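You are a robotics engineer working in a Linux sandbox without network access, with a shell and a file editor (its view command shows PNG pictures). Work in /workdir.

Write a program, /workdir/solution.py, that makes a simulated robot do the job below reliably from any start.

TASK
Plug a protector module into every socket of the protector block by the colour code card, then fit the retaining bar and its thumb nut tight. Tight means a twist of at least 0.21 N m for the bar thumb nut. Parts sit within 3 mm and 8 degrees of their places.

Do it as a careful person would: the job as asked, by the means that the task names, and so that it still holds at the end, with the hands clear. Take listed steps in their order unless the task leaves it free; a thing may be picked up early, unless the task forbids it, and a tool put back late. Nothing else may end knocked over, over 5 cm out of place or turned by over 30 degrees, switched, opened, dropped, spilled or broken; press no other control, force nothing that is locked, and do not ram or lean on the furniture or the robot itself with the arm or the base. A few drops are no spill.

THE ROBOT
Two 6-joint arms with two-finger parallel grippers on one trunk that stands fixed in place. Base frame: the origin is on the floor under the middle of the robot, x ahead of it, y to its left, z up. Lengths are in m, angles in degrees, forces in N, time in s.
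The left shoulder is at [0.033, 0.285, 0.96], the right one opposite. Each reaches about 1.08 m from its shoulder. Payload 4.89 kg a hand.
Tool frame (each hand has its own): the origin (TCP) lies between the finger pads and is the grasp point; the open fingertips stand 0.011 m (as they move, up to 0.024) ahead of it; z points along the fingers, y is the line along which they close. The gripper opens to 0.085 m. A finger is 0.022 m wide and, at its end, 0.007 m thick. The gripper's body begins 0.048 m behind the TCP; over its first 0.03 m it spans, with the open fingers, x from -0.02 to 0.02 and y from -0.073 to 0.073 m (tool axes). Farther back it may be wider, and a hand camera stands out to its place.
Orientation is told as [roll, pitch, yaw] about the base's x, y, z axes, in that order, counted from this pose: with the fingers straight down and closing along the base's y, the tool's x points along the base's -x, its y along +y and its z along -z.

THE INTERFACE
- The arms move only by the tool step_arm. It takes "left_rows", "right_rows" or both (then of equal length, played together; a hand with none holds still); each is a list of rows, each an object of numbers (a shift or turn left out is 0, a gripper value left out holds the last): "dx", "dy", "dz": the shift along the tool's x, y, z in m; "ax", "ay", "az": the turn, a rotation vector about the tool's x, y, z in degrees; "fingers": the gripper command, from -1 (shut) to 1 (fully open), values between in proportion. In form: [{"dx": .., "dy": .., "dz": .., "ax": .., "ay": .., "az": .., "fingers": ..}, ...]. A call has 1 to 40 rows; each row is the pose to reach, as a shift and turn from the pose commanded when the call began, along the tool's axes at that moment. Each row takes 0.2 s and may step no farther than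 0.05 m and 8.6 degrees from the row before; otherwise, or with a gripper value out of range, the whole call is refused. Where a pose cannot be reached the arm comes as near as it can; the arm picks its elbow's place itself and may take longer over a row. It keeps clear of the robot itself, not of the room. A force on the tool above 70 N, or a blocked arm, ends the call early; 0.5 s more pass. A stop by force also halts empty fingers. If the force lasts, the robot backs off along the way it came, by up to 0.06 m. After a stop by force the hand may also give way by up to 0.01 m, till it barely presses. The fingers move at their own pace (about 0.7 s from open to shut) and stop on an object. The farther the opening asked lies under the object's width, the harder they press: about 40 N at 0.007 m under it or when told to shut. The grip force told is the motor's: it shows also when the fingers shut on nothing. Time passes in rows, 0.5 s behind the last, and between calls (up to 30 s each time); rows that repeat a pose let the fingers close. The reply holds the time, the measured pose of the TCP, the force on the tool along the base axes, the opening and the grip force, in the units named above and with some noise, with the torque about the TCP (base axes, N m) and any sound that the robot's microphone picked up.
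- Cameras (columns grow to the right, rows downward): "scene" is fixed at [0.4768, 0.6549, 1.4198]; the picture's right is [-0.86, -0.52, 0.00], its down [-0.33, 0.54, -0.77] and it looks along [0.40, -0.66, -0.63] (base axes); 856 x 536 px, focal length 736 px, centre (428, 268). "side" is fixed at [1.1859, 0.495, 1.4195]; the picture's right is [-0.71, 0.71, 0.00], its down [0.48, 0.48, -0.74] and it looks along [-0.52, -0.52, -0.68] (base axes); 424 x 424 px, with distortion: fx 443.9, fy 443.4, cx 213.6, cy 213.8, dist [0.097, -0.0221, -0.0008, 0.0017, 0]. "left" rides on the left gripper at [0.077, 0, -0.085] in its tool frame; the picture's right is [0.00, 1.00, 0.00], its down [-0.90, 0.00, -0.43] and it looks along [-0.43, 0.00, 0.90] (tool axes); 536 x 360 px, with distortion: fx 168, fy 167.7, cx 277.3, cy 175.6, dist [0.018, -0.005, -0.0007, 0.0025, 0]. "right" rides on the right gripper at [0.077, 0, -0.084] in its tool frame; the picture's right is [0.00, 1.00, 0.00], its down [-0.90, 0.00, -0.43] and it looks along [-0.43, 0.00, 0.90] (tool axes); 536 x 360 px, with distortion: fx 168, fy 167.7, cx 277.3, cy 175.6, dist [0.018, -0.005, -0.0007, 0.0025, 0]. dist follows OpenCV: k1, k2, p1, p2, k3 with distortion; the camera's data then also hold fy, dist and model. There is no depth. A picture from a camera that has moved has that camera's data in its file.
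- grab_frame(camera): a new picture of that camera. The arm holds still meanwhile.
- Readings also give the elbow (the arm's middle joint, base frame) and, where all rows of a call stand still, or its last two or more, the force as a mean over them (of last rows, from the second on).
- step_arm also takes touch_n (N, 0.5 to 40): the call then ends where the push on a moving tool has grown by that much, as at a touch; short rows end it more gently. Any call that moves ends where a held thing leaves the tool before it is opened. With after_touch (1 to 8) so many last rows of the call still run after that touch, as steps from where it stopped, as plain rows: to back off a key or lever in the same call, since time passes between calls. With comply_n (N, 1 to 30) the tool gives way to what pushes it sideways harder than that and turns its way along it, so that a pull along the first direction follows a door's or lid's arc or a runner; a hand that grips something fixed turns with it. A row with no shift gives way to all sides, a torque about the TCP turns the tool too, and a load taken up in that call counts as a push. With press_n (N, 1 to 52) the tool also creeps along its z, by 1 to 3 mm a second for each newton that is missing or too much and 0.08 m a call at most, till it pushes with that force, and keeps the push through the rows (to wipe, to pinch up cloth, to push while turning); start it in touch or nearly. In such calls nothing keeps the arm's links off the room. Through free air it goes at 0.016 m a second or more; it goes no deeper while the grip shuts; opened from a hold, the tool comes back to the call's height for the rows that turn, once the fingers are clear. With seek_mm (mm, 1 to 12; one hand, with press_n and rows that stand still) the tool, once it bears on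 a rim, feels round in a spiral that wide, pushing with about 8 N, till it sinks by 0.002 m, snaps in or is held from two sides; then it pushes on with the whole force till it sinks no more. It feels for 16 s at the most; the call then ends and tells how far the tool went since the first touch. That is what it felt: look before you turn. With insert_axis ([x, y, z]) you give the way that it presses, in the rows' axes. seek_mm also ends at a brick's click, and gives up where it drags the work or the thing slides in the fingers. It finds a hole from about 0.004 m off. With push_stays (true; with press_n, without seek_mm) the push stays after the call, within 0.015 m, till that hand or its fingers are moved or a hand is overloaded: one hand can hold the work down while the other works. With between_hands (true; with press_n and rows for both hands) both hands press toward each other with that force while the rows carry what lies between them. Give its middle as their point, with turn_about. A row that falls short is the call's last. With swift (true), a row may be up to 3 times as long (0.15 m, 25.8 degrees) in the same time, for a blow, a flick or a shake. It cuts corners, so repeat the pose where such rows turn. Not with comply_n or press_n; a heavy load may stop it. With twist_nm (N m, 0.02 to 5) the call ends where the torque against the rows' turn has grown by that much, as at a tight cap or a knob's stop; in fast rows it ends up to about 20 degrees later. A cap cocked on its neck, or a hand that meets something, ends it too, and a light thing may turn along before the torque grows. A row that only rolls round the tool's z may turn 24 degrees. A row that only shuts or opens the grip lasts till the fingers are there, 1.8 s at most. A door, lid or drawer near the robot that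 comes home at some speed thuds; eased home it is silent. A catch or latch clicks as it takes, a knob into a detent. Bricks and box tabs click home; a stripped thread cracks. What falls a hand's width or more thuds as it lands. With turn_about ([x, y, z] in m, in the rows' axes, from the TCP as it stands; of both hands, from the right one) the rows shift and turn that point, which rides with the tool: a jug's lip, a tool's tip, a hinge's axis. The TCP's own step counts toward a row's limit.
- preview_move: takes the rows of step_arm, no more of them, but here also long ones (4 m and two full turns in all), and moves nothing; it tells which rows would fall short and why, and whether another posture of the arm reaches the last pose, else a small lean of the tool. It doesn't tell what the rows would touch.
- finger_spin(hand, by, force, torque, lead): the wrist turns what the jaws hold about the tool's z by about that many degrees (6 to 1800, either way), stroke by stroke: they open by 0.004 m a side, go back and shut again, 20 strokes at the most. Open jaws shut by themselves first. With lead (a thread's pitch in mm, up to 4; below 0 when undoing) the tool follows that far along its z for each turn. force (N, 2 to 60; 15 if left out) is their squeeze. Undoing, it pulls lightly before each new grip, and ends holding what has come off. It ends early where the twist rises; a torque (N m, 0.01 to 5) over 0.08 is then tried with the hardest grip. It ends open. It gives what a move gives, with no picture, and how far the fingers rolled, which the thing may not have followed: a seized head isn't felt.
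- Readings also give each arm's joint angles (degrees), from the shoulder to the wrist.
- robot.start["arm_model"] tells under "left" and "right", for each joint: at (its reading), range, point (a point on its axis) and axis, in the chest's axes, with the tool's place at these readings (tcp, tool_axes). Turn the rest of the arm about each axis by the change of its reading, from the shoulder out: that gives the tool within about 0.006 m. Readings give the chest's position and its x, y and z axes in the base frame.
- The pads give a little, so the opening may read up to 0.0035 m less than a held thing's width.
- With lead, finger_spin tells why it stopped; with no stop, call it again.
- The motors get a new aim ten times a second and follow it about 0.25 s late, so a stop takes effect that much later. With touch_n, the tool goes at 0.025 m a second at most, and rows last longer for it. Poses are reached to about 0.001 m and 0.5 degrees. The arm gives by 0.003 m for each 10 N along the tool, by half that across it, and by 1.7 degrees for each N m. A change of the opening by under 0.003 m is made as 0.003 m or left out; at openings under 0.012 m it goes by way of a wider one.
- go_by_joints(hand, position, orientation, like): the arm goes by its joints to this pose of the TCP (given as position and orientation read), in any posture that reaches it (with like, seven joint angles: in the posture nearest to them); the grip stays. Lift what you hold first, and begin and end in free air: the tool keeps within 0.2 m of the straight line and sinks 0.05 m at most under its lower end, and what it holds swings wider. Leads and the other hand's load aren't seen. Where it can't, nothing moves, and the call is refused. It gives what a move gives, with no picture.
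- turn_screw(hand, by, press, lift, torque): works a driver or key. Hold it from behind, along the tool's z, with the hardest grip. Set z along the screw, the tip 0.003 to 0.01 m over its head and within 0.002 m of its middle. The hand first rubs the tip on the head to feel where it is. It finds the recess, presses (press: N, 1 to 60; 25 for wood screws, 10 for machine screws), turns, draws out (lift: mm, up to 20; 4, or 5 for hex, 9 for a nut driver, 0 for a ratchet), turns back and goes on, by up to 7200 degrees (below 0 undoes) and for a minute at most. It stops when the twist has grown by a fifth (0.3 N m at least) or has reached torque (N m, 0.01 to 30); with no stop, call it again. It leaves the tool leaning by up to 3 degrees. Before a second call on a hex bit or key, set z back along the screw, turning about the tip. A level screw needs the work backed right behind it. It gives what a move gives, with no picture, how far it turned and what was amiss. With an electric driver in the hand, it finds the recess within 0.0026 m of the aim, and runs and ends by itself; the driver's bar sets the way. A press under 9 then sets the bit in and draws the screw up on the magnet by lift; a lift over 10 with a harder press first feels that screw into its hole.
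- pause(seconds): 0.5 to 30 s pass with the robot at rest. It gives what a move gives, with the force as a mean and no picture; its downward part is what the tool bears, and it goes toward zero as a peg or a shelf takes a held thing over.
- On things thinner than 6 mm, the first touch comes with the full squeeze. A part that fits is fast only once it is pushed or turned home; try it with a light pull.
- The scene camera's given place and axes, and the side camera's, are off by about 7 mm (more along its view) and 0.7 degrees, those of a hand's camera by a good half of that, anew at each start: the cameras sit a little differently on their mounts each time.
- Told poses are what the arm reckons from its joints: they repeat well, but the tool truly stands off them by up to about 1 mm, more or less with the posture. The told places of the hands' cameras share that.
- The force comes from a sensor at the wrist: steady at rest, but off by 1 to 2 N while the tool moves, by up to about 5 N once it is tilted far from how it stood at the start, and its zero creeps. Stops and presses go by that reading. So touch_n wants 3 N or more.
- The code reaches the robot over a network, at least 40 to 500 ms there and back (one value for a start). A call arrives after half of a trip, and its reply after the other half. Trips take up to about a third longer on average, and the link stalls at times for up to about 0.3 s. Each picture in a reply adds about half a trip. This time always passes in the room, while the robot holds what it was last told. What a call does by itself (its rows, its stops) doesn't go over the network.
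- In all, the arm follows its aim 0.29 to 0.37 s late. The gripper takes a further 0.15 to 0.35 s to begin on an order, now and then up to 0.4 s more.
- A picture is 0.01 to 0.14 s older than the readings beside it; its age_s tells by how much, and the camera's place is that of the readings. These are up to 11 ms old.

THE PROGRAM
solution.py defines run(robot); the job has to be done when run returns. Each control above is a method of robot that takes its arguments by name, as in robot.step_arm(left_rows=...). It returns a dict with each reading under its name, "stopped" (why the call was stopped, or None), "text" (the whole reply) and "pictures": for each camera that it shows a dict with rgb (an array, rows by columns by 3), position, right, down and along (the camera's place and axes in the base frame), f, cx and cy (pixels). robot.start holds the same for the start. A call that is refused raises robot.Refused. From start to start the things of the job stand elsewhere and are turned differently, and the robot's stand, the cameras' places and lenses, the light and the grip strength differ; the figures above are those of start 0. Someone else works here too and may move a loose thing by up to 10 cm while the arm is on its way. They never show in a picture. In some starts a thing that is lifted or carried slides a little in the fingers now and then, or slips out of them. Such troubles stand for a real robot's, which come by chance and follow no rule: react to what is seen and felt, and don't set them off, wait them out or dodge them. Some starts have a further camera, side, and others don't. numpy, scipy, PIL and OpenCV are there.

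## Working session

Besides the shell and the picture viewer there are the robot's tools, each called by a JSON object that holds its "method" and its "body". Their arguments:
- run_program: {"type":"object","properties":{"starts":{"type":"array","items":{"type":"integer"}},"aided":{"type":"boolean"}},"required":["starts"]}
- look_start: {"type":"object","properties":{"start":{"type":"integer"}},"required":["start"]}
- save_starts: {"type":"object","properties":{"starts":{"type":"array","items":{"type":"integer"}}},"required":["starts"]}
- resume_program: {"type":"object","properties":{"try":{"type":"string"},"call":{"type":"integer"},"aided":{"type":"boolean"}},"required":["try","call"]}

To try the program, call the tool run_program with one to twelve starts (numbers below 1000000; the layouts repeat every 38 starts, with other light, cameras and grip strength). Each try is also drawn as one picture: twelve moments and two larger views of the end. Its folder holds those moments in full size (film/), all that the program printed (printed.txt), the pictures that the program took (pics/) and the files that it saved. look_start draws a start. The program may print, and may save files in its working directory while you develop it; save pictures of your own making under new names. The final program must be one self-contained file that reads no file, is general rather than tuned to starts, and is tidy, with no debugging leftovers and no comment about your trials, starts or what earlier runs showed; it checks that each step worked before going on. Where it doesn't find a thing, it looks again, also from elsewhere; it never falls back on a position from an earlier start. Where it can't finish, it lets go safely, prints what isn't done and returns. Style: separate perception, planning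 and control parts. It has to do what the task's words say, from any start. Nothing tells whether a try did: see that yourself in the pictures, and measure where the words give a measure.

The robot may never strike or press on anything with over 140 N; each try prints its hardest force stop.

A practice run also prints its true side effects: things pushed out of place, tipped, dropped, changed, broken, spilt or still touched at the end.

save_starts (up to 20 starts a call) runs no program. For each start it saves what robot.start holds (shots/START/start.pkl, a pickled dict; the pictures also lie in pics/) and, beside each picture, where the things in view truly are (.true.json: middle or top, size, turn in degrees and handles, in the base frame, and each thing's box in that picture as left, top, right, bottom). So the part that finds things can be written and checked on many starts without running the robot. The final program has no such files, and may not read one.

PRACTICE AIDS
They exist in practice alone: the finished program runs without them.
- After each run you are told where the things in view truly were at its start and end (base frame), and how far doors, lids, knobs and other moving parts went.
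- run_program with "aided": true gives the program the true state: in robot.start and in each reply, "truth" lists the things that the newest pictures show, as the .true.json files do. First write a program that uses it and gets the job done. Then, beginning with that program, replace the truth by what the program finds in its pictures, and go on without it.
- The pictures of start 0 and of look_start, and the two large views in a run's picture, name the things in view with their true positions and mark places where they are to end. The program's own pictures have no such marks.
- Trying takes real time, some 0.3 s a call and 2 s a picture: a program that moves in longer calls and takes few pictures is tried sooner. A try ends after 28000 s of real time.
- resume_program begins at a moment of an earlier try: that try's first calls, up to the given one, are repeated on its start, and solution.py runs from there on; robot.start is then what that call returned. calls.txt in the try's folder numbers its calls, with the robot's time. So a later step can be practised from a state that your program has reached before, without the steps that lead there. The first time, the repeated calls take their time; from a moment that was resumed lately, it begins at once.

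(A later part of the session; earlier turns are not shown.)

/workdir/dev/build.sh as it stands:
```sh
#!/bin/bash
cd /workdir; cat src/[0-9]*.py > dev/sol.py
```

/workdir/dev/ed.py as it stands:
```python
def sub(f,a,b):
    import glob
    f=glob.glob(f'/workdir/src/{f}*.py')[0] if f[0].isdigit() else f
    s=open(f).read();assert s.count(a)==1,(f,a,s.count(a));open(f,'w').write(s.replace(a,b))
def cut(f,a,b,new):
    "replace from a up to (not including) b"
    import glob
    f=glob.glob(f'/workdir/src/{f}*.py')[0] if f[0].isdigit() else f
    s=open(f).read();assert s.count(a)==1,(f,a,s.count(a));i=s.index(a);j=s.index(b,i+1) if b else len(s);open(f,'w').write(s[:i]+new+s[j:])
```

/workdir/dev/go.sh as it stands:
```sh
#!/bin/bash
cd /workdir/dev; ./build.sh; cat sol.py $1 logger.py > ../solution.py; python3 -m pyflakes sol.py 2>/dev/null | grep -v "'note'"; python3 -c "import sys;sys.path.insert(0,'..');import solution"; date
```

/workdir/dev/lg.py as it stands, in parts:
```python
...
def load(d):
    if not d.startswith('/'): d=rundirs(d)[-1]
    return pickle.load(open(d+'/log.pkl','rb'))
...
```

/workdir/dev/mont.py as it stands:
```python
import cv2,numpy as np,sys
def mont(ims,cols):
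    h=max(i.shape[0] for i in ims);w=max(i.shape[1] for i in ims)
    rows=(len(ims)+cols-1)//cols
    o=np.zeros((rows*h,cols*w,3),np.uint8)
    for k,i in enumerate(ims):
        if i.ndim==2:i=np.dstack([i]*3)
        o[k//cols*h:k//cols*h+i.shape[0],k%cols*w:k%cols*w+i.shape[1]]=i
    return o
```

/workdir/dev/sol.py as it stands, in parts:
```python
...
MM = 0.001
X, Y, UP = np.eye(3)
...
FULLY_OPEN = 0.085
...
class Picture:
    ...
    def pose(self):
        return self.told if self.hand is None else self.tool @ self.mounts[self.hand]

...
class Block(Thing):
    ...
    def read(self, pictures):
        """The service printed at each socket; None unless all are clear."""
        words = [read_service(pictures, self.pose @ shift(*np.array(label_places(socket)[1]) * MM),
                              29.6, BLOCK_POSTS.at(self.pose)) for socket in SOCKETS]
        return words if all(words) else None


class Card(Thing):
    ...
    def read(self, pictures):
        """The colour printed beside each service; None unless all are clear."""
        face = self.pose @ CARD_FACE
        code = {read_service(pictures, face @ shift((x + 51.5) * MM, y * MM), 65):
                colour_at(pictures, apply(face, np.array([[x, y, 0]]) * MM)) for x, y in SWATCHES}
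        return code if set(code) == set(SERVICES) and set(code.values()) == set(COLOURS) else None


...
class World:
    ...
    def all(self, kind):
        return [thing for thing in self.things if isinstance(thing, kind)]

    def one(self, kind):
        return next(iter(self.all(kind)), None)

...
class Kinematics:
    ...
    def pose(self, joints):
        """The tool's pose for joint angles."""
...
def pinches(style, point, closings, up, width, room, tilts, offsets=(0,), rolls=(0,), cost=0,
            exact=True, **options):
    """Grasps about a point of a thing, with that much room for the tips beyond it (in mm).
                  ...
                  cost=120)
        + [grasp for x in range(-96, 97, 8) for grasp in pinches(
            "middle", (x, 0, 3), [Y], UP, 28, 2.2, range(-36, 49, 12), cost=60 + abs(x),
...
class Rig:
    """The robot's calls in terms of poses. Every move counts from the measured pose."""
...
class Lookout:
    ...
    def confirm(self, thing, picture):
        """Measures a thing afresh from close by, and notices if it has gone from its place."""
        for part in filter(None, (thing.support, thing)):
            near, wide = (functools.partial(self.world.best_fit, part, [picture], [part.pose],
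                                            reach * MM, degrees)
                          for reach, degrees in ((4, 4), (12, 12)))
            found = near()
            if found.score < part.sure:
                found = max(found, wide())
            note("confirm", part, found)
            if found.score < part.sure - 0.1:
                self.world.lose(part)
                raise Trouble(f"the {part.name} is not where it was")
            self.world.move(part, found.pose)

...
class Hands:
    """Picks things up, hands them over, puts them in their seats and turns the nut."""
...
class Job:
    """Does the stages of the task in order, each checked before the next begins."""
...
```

View /workdir/v/s.png

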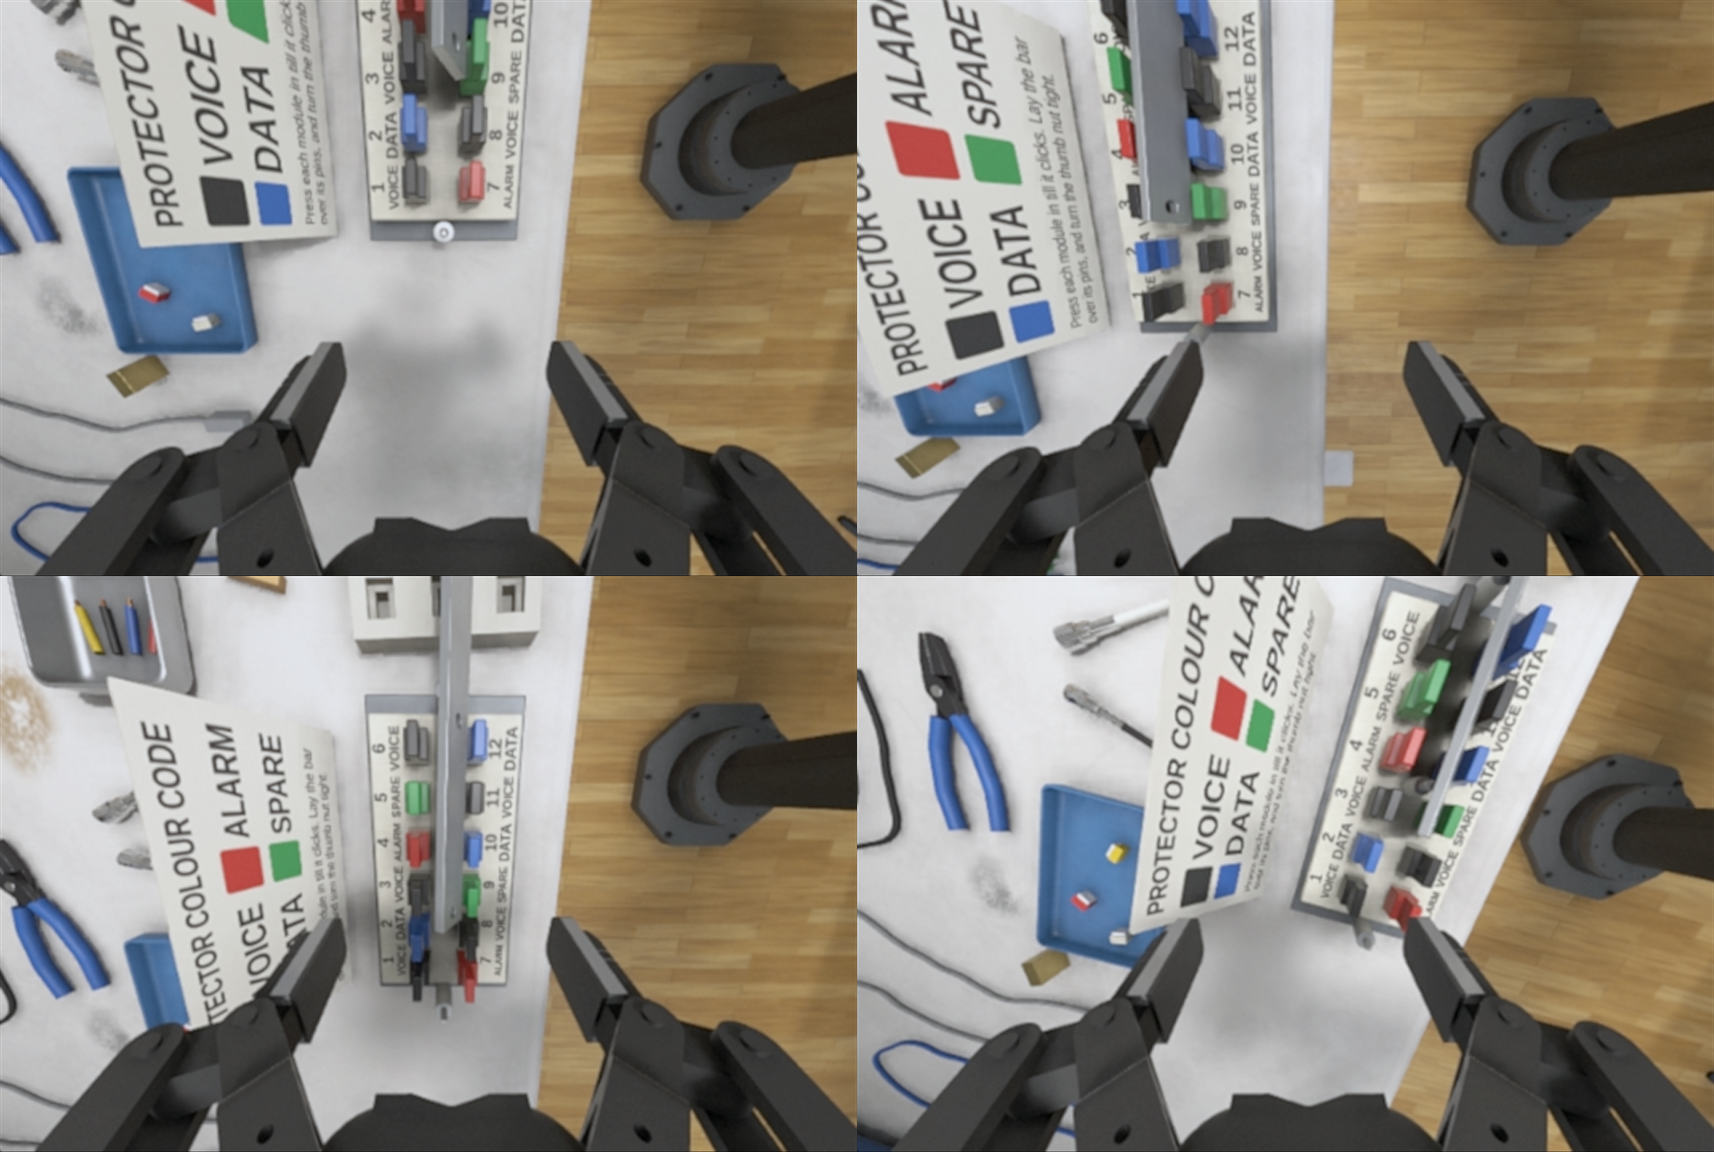

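```bash
cd /workdir/dev && cat > b6.py <<'EOF'
from lg import *
L=load(sys.argv[1]);last={}
for e in L:
    if e['kind']=='pic':
        for t in e['truth']:
            if t['name'] in sys.argv[2:] and (t['name'] not in last or norm(np.subtract(t['centre'],last[t['name']][1]))>.002):
                print(last.get(t['name'],[0])[0],e['n'],e['time'],e['where'][-50:],t['name'],t['centre'],t['tilt'])
            if 'centre' in t: last[t['name']]=e['n'],t['centre']
EOF
python b6.py 021_start13 'bar thumb nut' 'protector block' 'retaining bar'; grep -n "INJECT" -A1 ../runs/021_start13/out.txt | cut -c1-100; sed -n '/#399 t897 route/,/#437/p' ../runs/021_start13/out.txt | cut -c1-150
```

```text
0 3 8.1 ersist>survey>study_block>sight_block>view>picture protector block [0.833, 0.155, 0.77] 0
0 3 8.1 ersist>survey>study_block>sight_block>view>picture retaining bar [0.965, -0.132, 0.753] 0
0 3 8.1 ersist>survey>study_block>sight_block>view>picture bar thumb nut [0.862, -0.247, 0.752] 0
224 230 547.4 ersist>deliver>unload>perform>place>arrive>picture bar thumb nut [0.863, -0.245, 0.752] 0
304 310 717.8 do>persist>deliver>advance>perform>pick>picture retaining bar [0.965, -0.132, 0.798] 0
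310 315 724.2 do>persist>deliver>search>seek>view>picture retaining bar [0.866, -0.133, 0.766] 1
310 315 724.2 do>persist>deliver>search>seek>view>picture bar thumb nut [0.861, -0.245, 0.753] 1
324 330 754.5 do>persist>deliver>advance>perform>pick>picture retaining bar [0.868, -0.131, 0.789] 10
330 336 763.6 do>persist>deliver>search>seek>view>picture retaining bar [0.842, 0.131, 0.804] 6
330 336 763.6 do>persist>deliver>search>seek>view>picture bar thumb nut [0.828, -0.245, 0.754] 90
345 351 792.7 do>persist>deliver>advance>perform>pick>picture retaining bar [0.841, 0.131, 0.849] 6
351 357 803.5 do>persist>deliver>search>seek>view>picture retaining bar [0.866, -0.084, 0.763] 180
365 371 831.3 do>persist>deliver>advance>perform>pick>picture retaining bar [0.866, -0.084, 0.807] 180
371 377 840.5 do>persist>deliver>search>seek>view>picture protector block [0.834, 0.228, 0.77] 0
371 377 840.5 do>persist>deliver>search>seek>view>picture retaining bar [0.85, -0.022, 0.763] 180
393 399 896.9 do>persist>deliver>advance>perform>pick>picture retaining bar [0.849, -0.022, 0.808] 180
399 402 900.5 ersist>deliver>unload>perform>place>arrive>picture retaining bar [0.834, 0.147, 0.839] 180
402 404 903.0 do>persist>deliver>search>seek>view>picture retaining bar [0.855, 0.274, 0.871] 177
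404 406 905.2 do>persist>deliver>search>seek>view>picture retaining bar [0.754, 0.201, 0.87] 177
406 408 907.1 do>persist>deliver>search>seek>view>picture retaining bar [0.834, 0.121, 0.871] 177
408 410 909.1 do>persist>deliver>search>seek>view>picture retaining bar [0.91, 0.183, 0.895] 164
410 412 913.5 ersist>deliver>unload>perform>place>arrive>picture retaining bar [0.793, -0.108, 0.813] 179
412 420 930.0 ersist>deliver>advance>perform>pick>arrive>picture retaining bar [0.793, -0.099, 0.763] 180
420 425 937.6 do>persist>deliver>advance>perform>pick>picture retaining bar [0.793, -0.099, 0.808] 180
425 428 942.2 ersist>deliver>unload>perform>place>arrive>picture retaining bar [0.834, 0.228, 0.838] 180
428 431 947.7 eliver>unload>perform>place>insert>is_home>picture retaining bar [0.834, 0.228, 0.79] 179
431 435 953.5 do>persist>deliver>inspect>view>picture retaining bar [0.834, 0.228, 0.788] 180
461 476 1051.0 fasten>deliver>unload>perform>place>arrive>picture bar thumb nut [0.834, 0.227, 0.859] 0
476 480 1056.8 fasten>deliver>unload>perform>place>insert>picture bar thumb nut [0.837, 0.227, 0.822] 0
480 489 1069.8 do>persist>fasten>deliver>inspect>view>picture bar thumb nut [0.834, 0.228, 0.81] 0
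493 502 1289.9 do>persist>fasten>inspect>view>picture bar thumb nut [0.834, 0.228, 0.804] 0
175:INJECT line_up 2 retaining bar end [-0.   -0.29  0.07] block [0.83 0.15 0.76]
176-   #312 m>place>line_up>travel>glide>follow>play the held thing left the tool {}
--
184:INJECT arrive 6 retaining bar end [-0.    0.02  0.07] block [0.83 0.15 0.76]
185-   #333 rm>place>arrive>travel>glide>follow>play the held thing left the tool {}
--
193:INJECT arrive 1 retaining bar end [ 0.02 -0.12  0.07] block [0.83 0.15 0.76]
194-   #354 rm>place>arrive>travel>glide>follow>play the held thing left the tool {}
--
202:INJECT arrive 4 retaining bar end [ 0.   -0.02  0.07] block [0.83 0.15 0.76]
203-   #374 rm>place>arrive>travel>glide>follow>play the held thing left the tool {}
 #399 t897 route retaining bar [ 0.85 -0.02  0.81]>block
   #402 t900 confirm protector block 0.48/172 moved [-6.3  2.1  0.   0.   0.   1.1] err(1.2 -67.3 0.4 0.0° tilt 0)
Trying again: the protector block is not where it was.
 #410 t909 route retaining bar [0.91 0.18 0.89]>shelf L:end>block
   #412 t914 confirm module holder 0.90/162 moved [-0.7  0.1  0.   0.   0.  -0. ] err(-0.1 0.9 0.4 0.2° tilt 0)
   #415 t919 sunk retaining bar 0.4  (0, 0) err(-0.2 0.3 0.8 0.6° tilt 180)
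 #417 t922 route retaining bar [ 0.79 -0.1   0.76] L:end>block
   #420 t930 confirm module holder 0.75/257 moved [ 0.8  0.1  0.   0.   0.  -0.1] err(0.1 0.2 0.4 0.1° tilt 0)
   #420 t930 confirm retaining bar 0.82/89 moved [-1.1 -0.5  0.  -0.   0.   0.1] err(-0.5 0.1 0.4 0.3° tilt 180)
   #422 t934 closed in retaining bar -0.0
   #423 t936 took retaining bar 0.1 err(-0.5 0.1 0.4 0.3° tilt 180)
   #425 t938 held retaining bar 0.74/67 moved [-0.5  0.1 -0.7  0.  -0.3 -0.1] err(-0.5 -0.2 -0.6 0.3° tilt 180)
 #425 t938 route retaining bar [ 0.79 -0.1   0.8 ]>block
   #428 t942 confirm protector block 0.90/157 moved [ 0.2  0.4  0.   0.   0.  -0.2] err(0.2 -0.4 0.4 0.0° tilt 0)
   #428 t942 held retaining bar 0.75/67 moved [-0.2  0.3 -1.1  0.1 -0.6 -0.2] err(-0.1 -0.4 -1.4 -0.2° tilt 180)
   #430 t948 sunk retaining bar 0.4  (0, 0) err(-0.0 -0.5 -1.1 0.3° tilt 179)
   #431 t948 held retaining bar 0.87/64 moved [ 0.   0.  -0.5  0.  -0.2 -0. ] err(-0.0 -0.4 -1.6 0.3° tilt 179)
   #437 t956 confirm protector block 0.79/678 moved [-0.2 -0.3  0.   0.   0.   0.2] err(-0.1 -0.2 0.4 0.2° tilt 0)
```

```bash
cd /workdir && python - <<'EOF'
import re,glob,collections,numpy as np
D=collections.defaultdict(list)
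for f in glob.glob('runs/01[679]_*/out.txt')+glob.glob('runs/02*/out.txt'):
    for m in re.finditer(r'#(\d+) t\d+ confirm (.*?) (-?\d\.\d+)/(\d+) moved \[(.*?)\] (.*)',open(f).read()):
        v=np.array(m[5].split(),float);D[m[2].split()[-1]].append((float(m[3]),int(m[4]),round(np.hypot(*v[:2]),1),f[5:-8],m[1],m[6]))
for k,v in D.items():
    v.sort();print(k,len(v),np.quantile([a[0] for a in v],[.01,.05,.5]).round(2))
    for a in v[:7]: print('   ',*a)
    print('   moved most',[(a[0],a[2]) for a in sorted(v,key=lambda a:-a[2])[:8]])
EOF
```

```text
holder 772 [0.75 0.79 0.85]
    0.1 182 0.7 016_start35 356 err(50.0 6.6 -0.3 -22.9° tilt 0)
    0.28 180 5.7 016_start35 369 
    0.62 265 1.1 020_start1 386 err(-0.2 0.4 -0.2 0.3° tilt 0)
    0.67 41 0.2 021_start37 281 err(0.2 -0.6 0.2 -0.1° tilt 0)
    0.71 448 0.4 021_start33 234 err(-0.8 0.6 0.3 -0.2° tilt 0)
    0.72 421 0.5 020_start29 268 err(-0.1 0.3 0.3 0.1° tilt 0)
    0.73 197 0.9 017_start81 207 err(-0.2 -0.0 -0.2 0.1° tilt 0)
   moved most [(0.28, np.float64(5.7)), (0.88, np.float64(2.2)), (0.81, np.float64(2.1)), (0.84, np.float64(2.1)), (0.84, np.float64(2.1)), (0.85, np.float64(2.1)), (0.82, np.float64(1.9)), (0.87, np.float64(1.9))]
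module 751 [0.6  0.69 0.8 ]
    0.27 78 5.4 020_start22 164 err(-25.1 3.2 0.2 2.2° tilt 90)
    0.28 59 13.6 020_start29 268 err(-47.3 -15.2 0.3 19.4° tilt 90)
    0.41 56 2.0 017_start97 173 err(-5.2 -29.3 -1.5 78.2° tilt 90)
    0.54 73 0.3 021_start24 183 err(-0.0 -0.1 -0.2 1.3° tilt 61)
    0.55 80 0.8 020_start19 383 err(0.6 -0.7 0.2 -0.5° tilt 90)
    0.56 73 0.2 016_start100 169 err(0.2 0.1 -0.4 1.9° tilt 62)
    0.59 70 0.4 020_start22 334 err(-1.7 -0.4 0.2 -1.0° tilt 90)
   moved most [(0.28, np.float64(13.6)), (0.95, np.float64(5.6)), (0.27, np.float64(5.4)), (0.61, np.float64(2.7)), (0.75, np.float64(2.5)), (0.41, np.float64(2.0)), (0.74, np.float64(1.6)), (0.75, np.float64(1.6))]
block 1093 [0.66 0.71 0.78]
    0.48 172 6.6 021_start13 402 err(1.2 -67.3 0.4 0.0° tilt 0)
    0.62 110 0.4 020_start19 494 err(0.3 -0.7 0.2 -0.1° tilt 0)
    0.62 461 0.3 017_start78 310 err(-0.4 0.3 0.4 -0.0° tilt 0)
    0.65 481 0.7 021_start16 443 err(-0.6 1.2 -0.0 -0.0° tilt 0)
    0.65 500 0.3 019_start1007 393 err(-0.2 -0.3 0.5 -0.1° tilt 0)
    0.65 557 0.3 021_start30 473 err(0.1 -1.9 0.1 -0.6° tilt 0)
    0.66 208 0.1 020_start26 105 err(0.1 -0.0 0.5 0.2° tilt 0)
   moved most [(0.48, np.float64(6.6)), (0.72, np.float64(2.6)), (0.72, np.float64(2.4)), (0.8, np.float64(2.3)), (0.82, np.float64(2.2)), (0.77, np.float64(2.0)), (0.84, np.float64(2.0)), (0.87, np.float64(2.0))]
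bar 112 [0.67 0.72 0.83]
    0.56 91 0.4 021_start33 476 err(-0.3 0.7 -0.0 0.2° tilt 1)
    0.67 116 0.4 020_start1 372 err(0.8 -0.2 -0.2 0.1° tilt 180)
    0.68 67 0.4 021_start16 363 err(0.4 -0.5 -0.9 0.4° tilt 18)
    0.68 78 0.7 021_start0 344 err(0.5 0.4 0.2 -0.5° tilt 155)
    0.69 105 0.6 021_start33 457 err(-0.2 -0.1 0.8 -0.1° tilt 3)
    0.71 95 0.4 021_start33 388 err(-0.7 0.6 0.3 0.6° tilt 0)
    0.73 89 0.8 021_start0 298 err(-0.3 0.6 0.7 0.2° tilt 0)
   moved most [(0.93, np.float64(1.9)), (0.81, np.float64(1.6)), (0.88, np.float64(1.5)), (0.74, np.float64(1.2)), (0.82, np.float64(1.2)), (0.76, np.float64(1.1)), (0.77, np.float64(1.1)), (0.82, np.float64(1.1))]
nut 93 [0.14 0.66 0.78]
    0.08 76 12.5 021_start13 440 err(22.0 1.4 -1.1 -38.1° tilt 90)
    0.15 73 12.7 017_start74 159 err(21.2 12.7 0.8 -7.7° tilt 0)
    0.38 76 0.4 016_start25 264 err(-0.4 0.3 0.8 6.1° tilt 0)
    0.64 72 0.4 017_start102 419 err(-0.3 -0.4 -0.4 83.3° tilt 0)
    0.65 75 0.2 016_start11 407 err(-0.4 -0.1 -0.7 -88.9° tilt 0)
    0.66 70 0.5 017_start78 320 err(-0.6 -0.1 -0.1 60.1° tilt 0)
    0.67 70 0.4 019_start1011 271 err(-0.9 -0.2 0.1 35.8° tilt 0)
   moved most [(0.15, np.float64(12.7)), (0.08, np.float64(12.5)), (0.76, np.float64(6.4)), (0.8, np.float64(3.0)), (0.79, np.float64(2.5)), (0.78, np.float64(1.7)), (0.77, np.float64(1.2)), (0.71, np.float64(1.1))]
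```

```bash
cd /workdir/dev && cat > e5.py <<'EOF'
from ed import *
sub('62','''            if found.score < part.sure:
                found = max(found, wide())
''','''            if found.score < part.sure + 0.1 < (shifted := wide()).score:
                found = shifted
''')
cut('44','''        + [grasp for x in range(-96, 97, 8) for grasp in pinches(''','''    Nut: (''','''        + [grasp for x in range(-96, 97, 8) for grasp in (
            pinches("middle", (x, 0, 3), [Y], UP, 28, 2.2, range(-36, 49, 12),
                    cost=60 + abs(x), exact=False)
            + pinches("middle", (x, 0, 3), [Y], UP, 28, 3, [0], rolls=(-4, 4),
                      cost=160 + abs(x), lands=True))]),
''')
EOF
python e5.py; cat > injm.py <<'EOF'

# ---- injected module and nut slips on a thing's first way (development only) ----
import traceback as _tb2
_callI,_pickI=Rig.call,Hands.pick;_RNG=np.random.default_rng();_LEFT=dict(Module=4,Nut=1,Bar=0);_PROB=dict(Module=.33,Nut=.6,Bar=0);_M=dict(leg=None,had=set())
def _pick(self,step):
    k=type(step.thing).__name__;_M['leg']=None
    if step.thing not in _M['had'] and _LEFT[k] and _RNG.random()<_PROB[k]: _M['leg']='withdraw' if _RNG.random()<.2 else 'travel'
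    _M['had'].add(step.thing);return _pickI(self,step)
def _inject(self,control,**kw):
    w=_STATE['job'].world;h=w.hold;where=[f.name for f in _tb2.extract_stack()]
    rows=h and kw.get(h.hand+'_rows')
    if rows and _M['leg'] in where and len(rows)>4:
        _LEFT[type(h.thing).__name__]-=1;_M['leg']=None;i=int(_RNG.uniform(0,1)*(len(rows)-3))
        rows=rows[:i+4]
        for r in rows[i:]: r['fingers']=float(2*(h.grasp.width+7*MM)/FULLY_OPEN-1)
        _callI(self,control,**{h.hand+'_rows':rows})
        print('INJECT',h.thing.name,h.grasp.style,((self.pose(h.hand)@inv(h.grasp.tool))[:3,3]-w.one(Block).place).round(3),sum(m.fast for m in w.all(Module)))
        self.reading['stopped']='the held thing left the tool';return self.reading['stopped']
    return _callI(self,control,**kw)
Rig.call,Hands.pick=_inject,_pick;Job.PATIENCE=25
EOF
./go.sh injm.py
```

```text
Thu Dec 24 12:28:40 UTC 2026
```

{"method": "run_program", "body": {"starts": [2,3,5,8,9,12,20,21,28,32,35,36], "aided": true}}

```text
start 2: the program ran to its end; ended at 2814 s after 800 calls; force stops 1, the hardest at 70 N; side effects: prot module on the floor; picture: runs/022_start2/film.png
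truly, at the start (base frame, m): protector block middle [0.833, 0.205, 0.77], turned -90.0 degrees; retaining bar middle [0.958, -0.063, 0.753], turned -89.0 degrees; protector module middle [0.742, 0.045, 0.748], turned -10.0 degrees; protector module middle [0.833, -0.113, 0.768], turned -90.0 degrees; protector module middle [0.791, -0.029, 0.768], turned -90.0 degrees; protector module middle [0.833, -0.029, 0.768], turned -90.0 degrees; protector module middle [0.875, -0.071, 0.768], turned -90.0 degrees; protector module middle [0.791, -0.071, 0.768], turned -90.0 degrees; protector module middle [0.833, -0.071, 0.768], turned -90.0 degrees; protector module middle [0.733, -0.11, 0.748], turned 93.0 degrees; protector module middle [0.912, -0.131, 0.748], turned -11.0 degrees; protector module middle [0.875, 0.013, 0.768], turned -90.0 degrees; protector module middle [0.884, 0.056, 0.748], turned -87.0 degrees; protector module middle [0.875, -0.029, 0.768], turned -90.0 degrees; bar thumb nut middle [0.837, -0.193, 0.752], turned -104.0 degrees
truly, at the end (base frame, m): protector block middle [0.833, 0.205, 0.77], turned -90.0 degrees; retaining bar middle [0.958, -0.063, 0.753], turned -89.0 degrees; protector module middle [0.852, 0.222, 0.779], turned 89.0 degrees; protector module middle [0.814, 0.12, 0.779], turned 90.0 degrees; protector module middle [0.852, 0.29, 0.779], turned -90.0 degrees; protector module middle [0.852, 0.188, 0.778], turned -90.0 degrees; protector module middle [0.852, 0.154, 0.779], turned -90.0 degrees; protector module middle [0.814, 0.256, 0.779], turned -90.0 degrees; protector module middle [0.814, 0.29, 0.779], turned -90.0 degrees; protector module middle [-0.318, -0.277, 0.008], turned -118.0 degrees; protector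 module middle [0.814, 0.222, 0.779], turned 90.0 degrees; protector module middle [0.852, 0.256, 0.779], turned -90.0 degrees; protector module middle [0.814, 0.154, 0.779], turned 90.0 degrees; protector module middle [0.814, 0.188, 0.779], turned -90.0 degrees; bar thumb nut middle [0.837, -0.193, 0.752], turned -104.0 degrees

start 3: the program ran to its end; ended at 1147 s after 399 calls; force stops 0; side effects: none; picture: runs/022_start3/film.png
truly, at the start (base frame, m): protector block middle [0.769, 0.187, 0.77], turned -101.0 degrees; retaining bar middle [0.888, -0.164, 0.753], turned -92.0 degrees; protector module middle [0.709, -0.011, 0.748], turned -165.0 degrees; protector module middle [0.783, -0.213, 0.768], turned -90.0 degrees; protector module middle [0.741, -0.129, 0.768], turned -90.0 degrees; protector module middle [0.783, -0.129, 0.768], turned -90.0 degrees; protector module middle [0.825, -0.171, 0.768], turned -90.0 degrees; protector module middle [0.741, -0.171, 0.768], turned -90.0 degrees; protector module middle [0.783, -0.171, 0.768], turned -90.0 degrees; protector module middle [0.693, -0.196, 0.748], turned -11.0 degrees; protector module middle [0.825, -0.213, 0.768], turned -90.0 degrees; protector module middle [0.834, -0.024, 0.748], turned -171.0 degrees; protector module middle [0.783, -0.087, 0.768], turned -90.0 degrees; protector module middle [0.825, -0.129, 0.768], turned -90.0 degrees; bar thumb nut middle [0.772, -0.289, 0.752], turned -81.0 degrees; colour code card middle [0.906, 0.115, 0.79], turned -90.0 degrees
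truly, at the end (base frame, m): protector block middle [0.769, 0.187, 0.77], turned -101.0 degrees; retaining bar middle [0.769, 0.186, 0.788], turned -101.0 degrees; protector module middle [0.791, 0.2, 0.779], turned 79.0 degrees; protector module middle [0.734, 0.107, 0.779], turned -102.0 degrees; protector module middle [0.804, 0.266, 0.779], turned -101.0 degrees; protector module middle [0.767, 0.274, 0.779], turned -101.0 degrees; protector module middle [0.754, 0.207, 0.779], turned -101.0 degrees; protector module middle [0.741, 0.14, 0.779], turned -101.0 degrees; protector module middle [0.784, 0.166, 0.779], turned -101.0 degrees; protector module middle [0.771, 0.1, 0.779], turned -101.0 degrees; protector module middle [0.778, 0.133, 0.779], turned 79.0 degrees; protector module middle [0.747, 0.174, 0.779], turned -101.0 degrees; protector module middle [0.761, 0.24, 0.779], turned -102.0 degrees; protector module middle [0.798, 0.233, 0.779], turned -102.0 degrees; bar thumb nut middle [0.769, 0.187, 0.804], turned -132.0 degrees

start 5: the program ran to its end; ended at 1464 s after 532 calls; force stops 0; side effects: none; picture: runs/022_start5/film.png
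truly, at the start (base frame, m): protector block middle [0.833, 0.105, 0.77], turned -90.0 degrees; retaining bar middle [0.966, -0.176, 0.753], turned -91.0 degrees; protector module middle [0.738, -0.116, 0.748], turned 87.0 degrees; protector module middle [0.833, -0.213, 0.768], turned -90.0 degrees; protector module middle [0.791, -0.129, 0.768], turned -90.0 degrees; protector module middle [0.833, -0.129, 0.768], turned -90.0 degrees; protector module middle [0.875, -0.171, 0.768], turned -90.0 degrees; protector module middle [0.791, -0.171, 0.768], turned -90.0 degrees; protector module middle [0.833, -0.171, 0.768], turned -90.0 degrees; protector module middle [0.751, -0.235, 0.748], turned 43.0 degrees; protector module middle [0.908, -0.245, 0.748], turned -2.0 degrees; protector module middle [0.875, -0.087, 0.768], turned -90.0 degrees; protector module middle [0.833, -0.087, 0.768], turned -90.0 degrees; protector module middle [0.875, -0.129, 0.768], turned -90.0 degrees; bar thumb nut middle [0.822, -0.28, 0.752], turned 133.0 degrees; colour code card middle [0.956, 0.115, 0.79], turned -90.0 degrees
truly, at the end (base frame, m): protector block middle [0.833, 0.105, 0.77], turned -90.0 degrees; retaining bar middle [0.832, 0.105, 0.788], turned -90.0 degrees; protector module middle [0.814, 0.156, 0.779], turned -90.0 degrees; protector module middle [0.814, 0.02, 0.779], turned -90.0 degrees; protector module middle [0.852, 0.19, 0.779], turned -90.0 degrees; protector module middle [0.814, 0.19, 0.778], turned -90.0 degrees; protector module middle [0.814, 0.122, 0.779], turned -90.0 degrees; protector module middle [0.814, 0.054, 0.779], turned -90.0 degrees; protector module middle [0.852, 0.088, 0.779], turned -90.0 degrees; protector module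 middle [0.852, 0.122, 0.779], turned -90.0 degrees; protector module middle [0.852, 0.054, 0.779], turned 90.0 degrees; protector module middle [0.852, 0.156, 0.779], turned -90.0 degrees; protector module middle [0.852, 0.02, 0.779], turned 90.0 degrees; protector module middle [0.814, 0.088, 0.779], turned -90.0 degrees; bar thumb nut middle [0.833, 0.105, 0.804], turned -172.0 degrees

start 8: the program ran to its end; ended at 2969 s after 944 calls; force stops 0; side effects: prot module on the floor; picture: runs/022_start8/film.png
truly, at the start (base frame, m): protector block middle [0.733, 0.105, 0.77], turned -90.0 degrees; retaining bar middle [0.864, -0.14, 0.753], turned -89.0 degrees; protector module middle [0.63, -0.012, 0.748], turned 47.0 degrees; protector module middle [0.733, -0.213, 0.768], turned -90.0 degrees; protector module middle [0.658, -0.116, 0.748], turned -177.0 degrees; protector module middle [0.733, -0.129, 0.768], turned -90.0 degrees; protector module middle [0.775, -0.171, 0.768], turned -90.0 degrees; protector module middle [0.691, -0.171, 0.768], turned -90.0 degrees; protector module middle [0.733, -0.171, 0.768], turned -90.0 degrees; protector module middle [0.691, -0.213, 0.768], turned -90.0 degrees; protector module middle [0.775, -0.213, 0.768], turned -90.0 degrees; protector module middle [0.824, -0.046, 0.748], turned 119.0 degrees; protector module middle [0.733, -0.087, 0.768], turned -90.0 degrees; protector module middle [0.775, -0.129, 0.768], turned -90.0 degrees; bar thumb nut middle [0.678, -0.289, 0.752], turned 26.0 degrees; module holder middle [0.733, -0.15, 0.75], turned -90.0 degrees
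truly, at the end (base frame, m): protector block middle [0.733, 0.105, 0.77], turned -90.0 degrees; retaining bar middle [0.864, -0.14, 0.753], turned -89.0 degrees; protector module middle [0.221, -0.167, 0.008], turned 35.0 degrees; protector module middle [0.714, 0.02, 0.779], turned -90.0 degrees; protector module middle [0.752, 0.122, 0.778], turned 90.0 degrees; protector module middle [0.714, 0.19, 0.779], turned -90.0 degrees; protector module middle [0.675, -0.122, 0.768], turned -160.0 degrees; protector module middle [0.714, 0.054, 0.779], turned -90.0 degrees; protector module middle [0.752, 0.088, 0.778], turned -90.0 degrees; protector module middle [0.714, 0.156, 0.779], turned -90.0 degrees; protector module middle [0.752, 0.054, 0.779], turned -90.0 degrees; protector module middle [0.714, 0.088, 0.779], turned -90.0 degrees; protector module middle [0.752, 0.19, 0.779], turned -90.0 degrees; protector module middle [0.752, 0.156, 0.778], turned -90.0 degrees; bar thumb nut middle [0.678, -0.289, 0.752], turned 26.0 degrees

start 9: the program ran to its end; ended at 2041 s after 619 calls; force stops 0; side effects: prot module on the floor; picture: runs/022_start9/film.png
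truly, at the start (base frame, m): protector block middle [0.783, 0.205, 0.77], turned -90.0 degrees; retaining bar middle [0.903, -0.036, 0.753], turned -89.0 degrees; protector module middle [0.736, 0.001, 0.768], turned -90.0 degrees; protector module middle [0.779, -0.125, 0.768], turned -90.0 degrees; protector module middle [0.737, -0.041, 0.768], turned -90.0 degrees; protector module middle [0.779, -0.041, 0.768], turned -90.0 degrees; protector module middle [0.863, -0.091, 0.748], turned 0.0 degrees; protector module middle [0.737, -0.083, 0.768], turned -90.0 degrees; protector module middle [0.779, -0.083, 0.768], turned -90.0 degrees; protector module middle [0.737, -0.125, 0.768], turned -90.0 degrees; protector module middle [0.821, -0.125, 0.768], turned -90.0 degrees; protector module middle [0.82, 0.001, 0.768], turned -90.0 degrees; protector module middle [0.778, 0.001, 0.768], turned -90.0 degrees; protector module middle [0.821, -0.041, 0.768], turned -90.0 degrees; bar thumb nut middle [0.786, -0.2, 0.752], turned 118.0 degrees; module holder middle [0.779, -0.062, 0.75], turned -90.0 degrees
truly, at the end (base frame, m): protector block middle [0.783, 0.205, 0.77], turned -90.0 degrees; retaining bar middle [0.903, -0.036, 0.753], turned -89.0 degrees; protector module middle [-0.169, 0.441, 0.01], turned 59.0 degrees; protector module middle [0.764, 0.188, 0.779], turned -90.0 degrees; protector module middle [0.802, 0.222, 0.779], turned -90.0 degrees; protector module middle [0.764, 0.29, 0.779], turned -90.0 degrees; protector module middle [0.802, 0.154, 0.779], turned 90.0 degrees; protector module middle [0.764, 0.256, 0.779], turned -90.0 degrees; protector module middle [0.802, 0.188, 0.779], turned -90.0 degrees; protector module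 middle [0.764, 0.154, 0.779], turned -90.0 degrees; protector module middle [0.764, 0.222, 0.779], turned 90.0 degrees; protector module middle [0.764, 0.12, 0.779], turned -90.0 degrees; protector module middle [0.802, 0.29, 0.779], turned -90.0 degrees; protector module middle [0.802, 0.256, 0.779], turned -90.0 degrees; bar thumb nut middle [0.786, -0.2, 0.752], turned 118.0 degrees
truly, parts that move: connector cap slides from 0 (shut) to 2 (open) mm: 0 at the start, 0 to 0 on the way, 0 at the end

start 12: the program ran to its end; ended at 1236 s after 489 calls; force stops 0; side effects: none; picture: runs/022_start12/film.png
truly, at the start (base frame, m): protector block middle [0.833, 0.105, 0.77], turned -90.0 degrees; retaining bar middle [0.967, -0.184, 0.753], turned -95.0 degrees; protector module middle [0.816, -0.045, 0.748], turned 111.0 degrees; protector module middle [0.845, -0.221, 0.768], turned -92.0 degrees; protector module middle [0.805, -0.136, 0.768], turned -92.0 degrees; protector module middle [0.847, -0.137, 0.768], turned -92.0 degrees; protector module middle [0.888, -0.18, 0.768], turned -92.0 degrees; protector module middle [0.804, -0.178, 0.768], turned -92.0 degrees; protector module middle [0.846, -0.179, 0.768], turned -92.0 degrees; protector module middle [0.752, -0.197, 0.748], turned 99.0 degrees; protector module middle [0.887, -0.222, 0.768], turned -92.0 degrees; protector module middle [0.891, -0.096, 0.768], turned -92.0 degrees; protector module middle [0.849, -0.095, 0.768], turned -92.0 degrees; protector module middle [0.889, -0.138, 0.768], turned -92.0 degrees; bar thumb nut middle [0.851, -0.279, 0.752], turned -117.0 degrees; colour code card middle [0.956, 0.115, 0.79], turned -90.0 degrees
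truly, at the end (base frame, m): protector block middle [0.833, 0.105, 0.77], turned -90.0 degrees; retaining bar middle [0.833, 0.105, 0.788], turned -90.0 degrees; protector module middle [0.852, 0.122, 0.779], turned 90.0 degrees; protector module middle [0.852, 0.156, 0.779], turned 90.0 degrees; protector module middle [0.852, 0.19, 0.779], turned -90.0 degrees; protector module middle [0.814, 0.19, 0.779], turned -90.0 degrees; protector module middle [0.852, 0.054, 0.779], turned -90.0 degrees; protector module middle [0.814, 0.054, 0.779], turned -90.0 degrees; protector module middle [0.852, 0.088, 0.778], turned -90.0 degrees; protector module middle [0.852, 0.02, 0.778], turned -90.0 degrees; protector module middle [0.814, 0.122, 0.779], turned -90.0 degrees; protector module middle [0.814, 0.02, 0.779], turned -90.0 degrees; protector module middle [0.814, 0.156, 0.779], turned 90.0 degrees; protector module middle [0.814, 0.088, 0.779], turned -90.0 degrees; bar thumb nut middle [0.833, 0.105, 0.804], turned -29.0 degrees

start 20: the program ran to its end; ended at 1736 s after 580 calls; force stops 0; side effects: none; picture: runs/022_start20/film.png
truly, at the start (base frame, m): protector block middle [0.833, 0.205, 0.77], turned -90.0 degrees; retaining bar middle [0.964, -0.041, 0.753], turned -92.0 degrees; protector module middle [0.791, 0.013, 0.768], turned -90.0 degrees; protector module middle [0.833, -0.113, 0.768], turned -90.0 degrees; protector module middle [0.745, 0.009, 0.748], turned 7.0 degrees; protector module middle [0.833, -0.029, 0.768], turned -90.0 degrees; protector module middle [0.914, -0.095, 0.748], turned 158.0 degrees; protector module middle [0.791, -0.071, 0.768], turned -90.0 degrees; protector module middle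 [0.833, -0.071, 0.768], turned -90.0 degrees; protector module middle [0.791, -0.113, 0.768], turned -90.0 degrees; protector module middle [0.875, -0.113, 0.768], turned -90.0 degrees; protector module middle [0.894, 0.05, 0.748], turned -105.0 degrees; protector module middle [0.833, 0.013, 0.768], turned -90.0 degrees; protector module middle [0.909, -0.045, 0.748], turned -2.0 degrees; bar thumb nut middle [0.897, -0.173, 0.752], turned 22.0 degrees
truly, at the end (base frame, m): protector block middle [0.833, 0.205, 0.77], turned -90.0 degrees; retaining bar middle [0.833, 0.206, 0.788], turned -90.0 degrees; protector module middle [0.852, 0.29, 0.779], turned -90.0 degrees; protector module middle [0.852, 0.256, 0.778], turned -90.0 degrees; protector module middle [0.852, 0.12, 0.778], turned 90.0 degrees; protector module middle [0.852, 0.188, 0.779], turned -90.0 degrees; protector module middle [0.852, 0.154, 0.779], turned 90.0 degrees; protector module middle [0.814, 0.154, 0.778], turned -90.0 degrees; protector module middle [0.814, 0.29, 0.779], turned -90.0 degrees; protector module middle [0.852, 0.222, 0.779], turned 90.0 degrees; protector module middle [0.814, 0.222, 0.779], turned -90.0 degrees; protector module middle [0.814, 0.188, 0.779], turned -90.0 degrees; protector module middle [0.814, 0.256, 0.778], turned -90.0 degrees; protector module middle [0.814, 0.12, 0.779], turned 90.0 degrees; bar thumb nut middle [0.833, 0.205, 0.804], turned 103.0 degrees

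start 21: the program ran to its end; ended at 1751 s after 629 calls; force stops 0; side effects: none; picture: runs/022_start21/film.png
truly, at the start (base frame, m): protector block middle [0.869, 0.322, 0.77], turned 90.0 degrees; retaining bar middle [1.006, -0.033, 0.753], turned -94.0 degrees; protector module middle [0.858, 0.144, 0.748], turned 136.0 degrees; protector module middle [0.883, -0.063, 0.768], turned -90.0 degrees; protector module middle [0.841, 0.021, 0.768], turned -90.0 degrees; protector module middle [0.883, 0.021, 0.768], turned -90.0 degrees; protector module middle [0.968, -0.043, 0.748], turned 167.0 degrees; protector module middle [0.807, -0.007, 0.748], turned 0.0 degrees; protector module middle [0.883, -0.021, 0.768], turned -90.0 degrees; protector module middle [0.841, -0.063, 0.768], turned -90.0 degrees; protector module middle [0.925, -0.063, 0.768], turned -90.0 degrees; protector module middle [0.925, 0.063, 0.768], turned -90.0 degrees; protector module middle [0.883, 0.063, 0.768], turned -90.0 degrees; protector module middle [0.925, 0.021, 0.768], turned -90.0 degrees; bar thumb nut middle [0.887, -0.128, 0.752], turned 76.0 degrees
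truly, at the end (base frame, m): protector block middle [0.869, 0.322, 0.77], turned 90.0 degrees; retaining bar middle [0.869, 0.323, 0.788], turned -90.0 degrees; protector module middle [0.849, 0.237, 0.779], turned -91.0 degrees; protector module middle [0.888, 0.339, 0.779], turned -91.0 degrees; protector module middle [0.888, 0.373, 0.778], turned -91.0 degrees; protector module middle [0.85, 0.339, 0.779], turned 90.0 degrees; protector module middle [0.888, 0.305, 0.779], turned -90.0 degrees; protector module middle [0.85, 0.305, 0.779], turned -90.0 degrees; protector module middle [0.887, 0.237, 0.779], turned -90.0 degrees; protector module middle [0.887, 0.271, 0.779], turned -90.0 degrees; protector module middle [0.85, 0.374, 0.779], turned 90.0 degrees; protector module middle [0.889, 0.407, 0.779], turned -91.0 degrees; protector module middle [0.851, 0.407, 0.779], turned -90.0 degrees; protector module middle [0.849, 0.271, 0.779], turned -90.0 degrees; bar thumb nut middle [0.869, 0.322, 0.804], turned 42.0 degrees

start 28: the program ran to its end; ended at 1111 s after 408 calls; force stops 0; side effects: none; picture: runs/022_start28/film.png
truly, at the start (base frame, m): protector block middle [0.833, 0.055, 0.77], turned -90.0 degrees; retaining bar middle [0.957, -0.221, 0.753], turned -91.0 degrees; protector module middle [0.733, -0.045, 0.748], turned -157.0 degrees; protector module middle [0.818, -0.274, 0.768], turned -88.0 degrees; protector module middle [0.774, -0.191, 0.768], turned -88.0 degrees; protector module middle [0.816, -0.19, 0.768], turned -88.0 degrees; protector module middle [0.859, -0.23, 0.768], turned -88.0 degrees; protector module middle [0.775, -0.233, 0.768], turned -88.0 degrees; protector module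 middle [0.817, -0.232, 0.768], turned -88.0 degrees; protector module middle [0.776, -0.275, 0.768], turned -88.0 degrees; protector module middle [0.86, -0.272, 0.768], turned -88.0 degrees; protector module middle [0.856, -0.147, 0.768], turned -88.0 degrees; protector module middle [0.814, -0.148, 0.768], turned -88.0 degrees; protector module middle [0.893, -0.205, 0.748], turned 19.0 degrees; bar thumb nut middle [0.853, -0.339, 0.752], turned 33.0 degrees; module holder middle [0.816, -0.211, 0.75], turned -88.0 degrees
truly, at the end (base frame, m): protector block middle [0.833, 0.055, 0.77], turned -90.0 degrees; retaining bar middle [0.833, 0.054, 0.788], turned -90.0 degrees; protector module middle [0.852, 0.072, 0.779], turned 90.0 degrees; protector module middle [0.814, -0.03, 0.779], turned -90.0 degrees; protector module middle [0.852, -0.03, 0.779], turned -90.0 degrees; protector module middle [0.852, 0.038, 0.778], turned -90.0 degrees; protector module middle [0.852, 0.004, 0.779], turned -90.0 degrees; protector module middle [0.814, 0.004, 0.779], turned -90.0 degrees; protector module middle [0.814, 0.14, 0.779], turned -90.0 degrees; protector module middle [0.852, 0.14, 0.779], turned -90.0 degrees; protector module middle [0.814, 0.072, 0.779], turned 90.0 degrees; protector module middle [0.852, 0.106, 0.779], turned -90.0 degrees; protector module middle [0.814, 0.106, 0.779], turned 90.0 degrees; protector module middle [0.814, 0.038, 0.779], turned -90.0 degrees; bar thumb nut middle [0.833, 0.055, 0.804], turned -119.0 degrees

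start 32: the program ran to its end; ended at 1501 s after 507 calls; force stops 0; side effects: none; picture: runs/022_start32/film.png
truly, at the start (base frame, m): protector block middle [0.833, 0.255, 0.77], turned -90.0 degrees; retaining bar middle [0.959, -0.013, 0.753], turned -84.0 degrees; protector module middle [0.804, 0.08, 0.768], turned -94.0 degrees; protector module middle [0.837, -0.048, 0.768], turned -94.0 degrees; protector module middle [0.746, 0.045, 0.748], turned 16.0 degrees; protector module middle [0.843, 0.035, 0.768], turned -94.0 degrees; protector module middle [0.882, -0.009, 0.768], turned -94.0 degrees; protector module middle [0.798, -0.004, 0.768], turned -94.0 degrees; protector module middle [0.84, -0.006, 0.768], turned -94.0 degrees; protector module middle [0.736, -0.066, 0.748], turned 83.0 degrees; protector module middle [0.879, -0.051, 0.768], turned -94.0 degrees; protector module middle [0.888, 0.074, 0.768], turned -94.0 degrees; protector module middle [0.846, 0.077, 0.768], turned -94.0 degrees; protector module middle [0.885, 0.032, 0.768], turned -94.0 degrees; bar thumb nut middle [0.829, -0.134, 0.752], turned 140.0 degrees; colour code card middle [0.953, 0.269, 0.79], turned -91.0 degrees
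truly, at the end (base frame, m): protector block middle [0.833, 0.255, 0.77], turned -90.0 degrees; retaining bar middle [0.832, 0.256, 0.788], turned -90.0 degrees; protector module middle [0.814, 0.204, 0.779], turned -90.0 degrees; protector module middle [0.814, 0.238, 0.778], turned -90.0 degrees; protector module middle [0.852, 0.17, 0.779], turned 90.0 degrees; protector module middle [0.852, 0.238, 0.779], turned -90.0 degrees; protector module middle [0.814, 0.272, 0.778], turned 90.0 degrees; protector module middle [0.852, 0.34, 0.779], turned -90.0 degrees; protector module middle [0.814, 0.34, 0.779], turned -90.0 degrees; protector module middle [0.852, 0.272, 0.779], turned 90.0 degrees; protector module middle [0.852, 0.204, 0.779], turned -90.0 degrees; protector module middle [0.852, 0.306, 0.779], turned -90.0 degrees; protector module middle [0.814, 0.306, 0.779], turned -90.0 degrees; protector module middle [0.814, 0.17, 0.779], turned -90.0 degrees; bar thumb nut middle [0.833, 0.255, 0.804], turned 132.0 degrees

start 35: the program ran to its end; ended at 1738 s after 624 calls; force stops 0; side effects: none; picture: runs/022_start35/film.png
truly, at the start (base frame, m): protector block middle [0.883, 0.205, 0.77], turned -90.0 degrees; retaining bar middle [0.984, -0.093, 0.753], turned -88.0 degrees; protector module middle [0.817, 0.054, 0.748], turned -110.0 degrees; protector module middle [0.878, -0.148, 0.748], turned -93.0 degrees; protector module middle [0.808, -0.029, 0.748], turned -2.0 degrees; protector module middle [0.883, -0.029, 0.768], turned -90.0 degrees; protector module middle [0.925, -0.071, 0.768], turned -90.0 degrees; protector module middle [0.792, -0.099, 0.748], turned 167.0 degrees; protector module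 middle [0.883, -0.071, 0.768], turned -90.0 degrees; protector module middle [0.841, -0.113, 0.768], turned -90.0 degrees; protector module middle [0.925, -0.113, 0.768], turned -90.0 degrees; protector module middle [0.925, 0.013, 0.768], turned -90.0 degrees; protector module middle [0.883, 0.013, 0.768], turned -90.0 degrees; protector module middle [0.925, -0.029, 0.768], turned -90.0 degrees; bar thumb nut middle [0.863, -0.194, 0.752], turned -78.0 degrees; module holder middle [0.883, -0.05, 0.75], turned -90.0 degrees
truly, at the end (base frame, m): protector block middle [0.883, 0.205, 0.77], turned -90.0 degrees; retaining bar middle [0.883, 0.204, 0.788], turned -90.0 degrees; protector module middle [0.902, 0.222, 0.779], turned 90.0 degrees; protector module middle [0.864, 0.12, 0.779], turned -91.0 degrees; protector module middle [0.902, 0.12, 0.779], turned 90.0 degrees; protector module middle [0.902, 0.188, 0.779], turned -90.0 degrees; protector module middle [0.864, 0.222, 0.779], turned 90.0 degrees; protector module middle [0.864, 0.154, 0.779], turned 90.0 degrees; protector module middle [0.864, 0.29, 0.779], turned -90.0 degrees; protector module middle [0.864, 0.256, 0.779], turned -90.0 degrees; protector module middle [0.902, 0.154, 0.779], turned -90.0 degrees; protector module middle [0.902, 0.256, 0.779], turned -90.0 degrees; protector module middle [0.902, 0.29, 0.778], turned -90.0 degrees; protector module middle [0.864, 0.188, 0.779], turned 90.0 degrees; bar thumb nut middle [0.883, 0.205, 0.804], turned -71.0 degrees

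start 36: the program ran to its end; ended at 1587 s after 635 calls; force stops 0; side effects: none; picture: runs/022_start36/film.png
truly, at the start (base frame, m): protector block middle [0.883, 0.055, 0.77], turned -90.0 degrees; retaining bar middle [1.014, -0.217, 0.753], turned -93.0 degrees; protector module middle [0.801, -0.136, 0.748], turned 20.0 degrees; protector module middle [0.883, -0.263, 0.768], turned -90.0 degrees; protector module middle [0.841, -0.179, 0.768], turned -90.0 degrees; protector module middle [0.883, -0.179, 0.768], turned -90.0 degrees; protector module middle [0.925, -0.221, 0.768], turned -90.0 degrees; protector module middle [0.841, -0.221, 0.768], turned -90.0 degrees; protector module middle [0.883, -0.221, 0.768], turned -90.0 degrees; protector module middle [0.841, -0.263, 0.768], turned -90.0 degrees; protector module middle [0.961, -0.251, 0.748], turned 170.0 degrees; protector module middle [0.961, -0.112, 0.748], turned -175.0 degrees; protector module middle [0.883, -0.137, 0.768], turned -90.0 degrees; protector module middle [0.925, -0.179, 0.768], turned -90.0 degrees; bar thumb nut middle [0.92, -0.325, 0.752], turned 10.0 degrees; module holder middle [0.883, -0.2, 0.75], turned -90.0 degrees
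truly, at the end (base frame, m): protector block middle [0.883, 0.055, 0.77], turned -90.0 degrees; retaining bar middle [0.883, 0.056, 0.788], turned -90.0 degrees; protector module middle [0.902, 0.072, 0.779], turned -90.0 degrees; protector module middle [0.902, 0.106, 0.779], turned -90.0 degrees; protector module middle [0.902, -0.03, 0.779], turned -90.0 degrees; protector module middle [0.902, 0.038, 0.779], turned -90.0 degrees; protector module middle [0.864, 0.072, 0.779], turned -90.0 degrees; protector module middle [0.902, 0.14, 0.778], turned -90.0 degrees; protector module middle [0.864, 0.14, 0.779], turned -90.0 degrees; protector module middle [0.864, 0.004, 0.778], turned -90.0 degrees; protector module middle [0.902, 0.004, 0.779], turned -91.0 degrees; protector module middle [0.864, 0.038, 0.778], turned -90.0 degrees; protector module middle [0.864, 0.106, 0.779], turned -90.0 degrees; protector module middle [0.864, -0.03, 0.778], turned -90.0 degrees; bar thumb nut middle [0.883, 0.055, 0.804], turned 48.0 degrees
```

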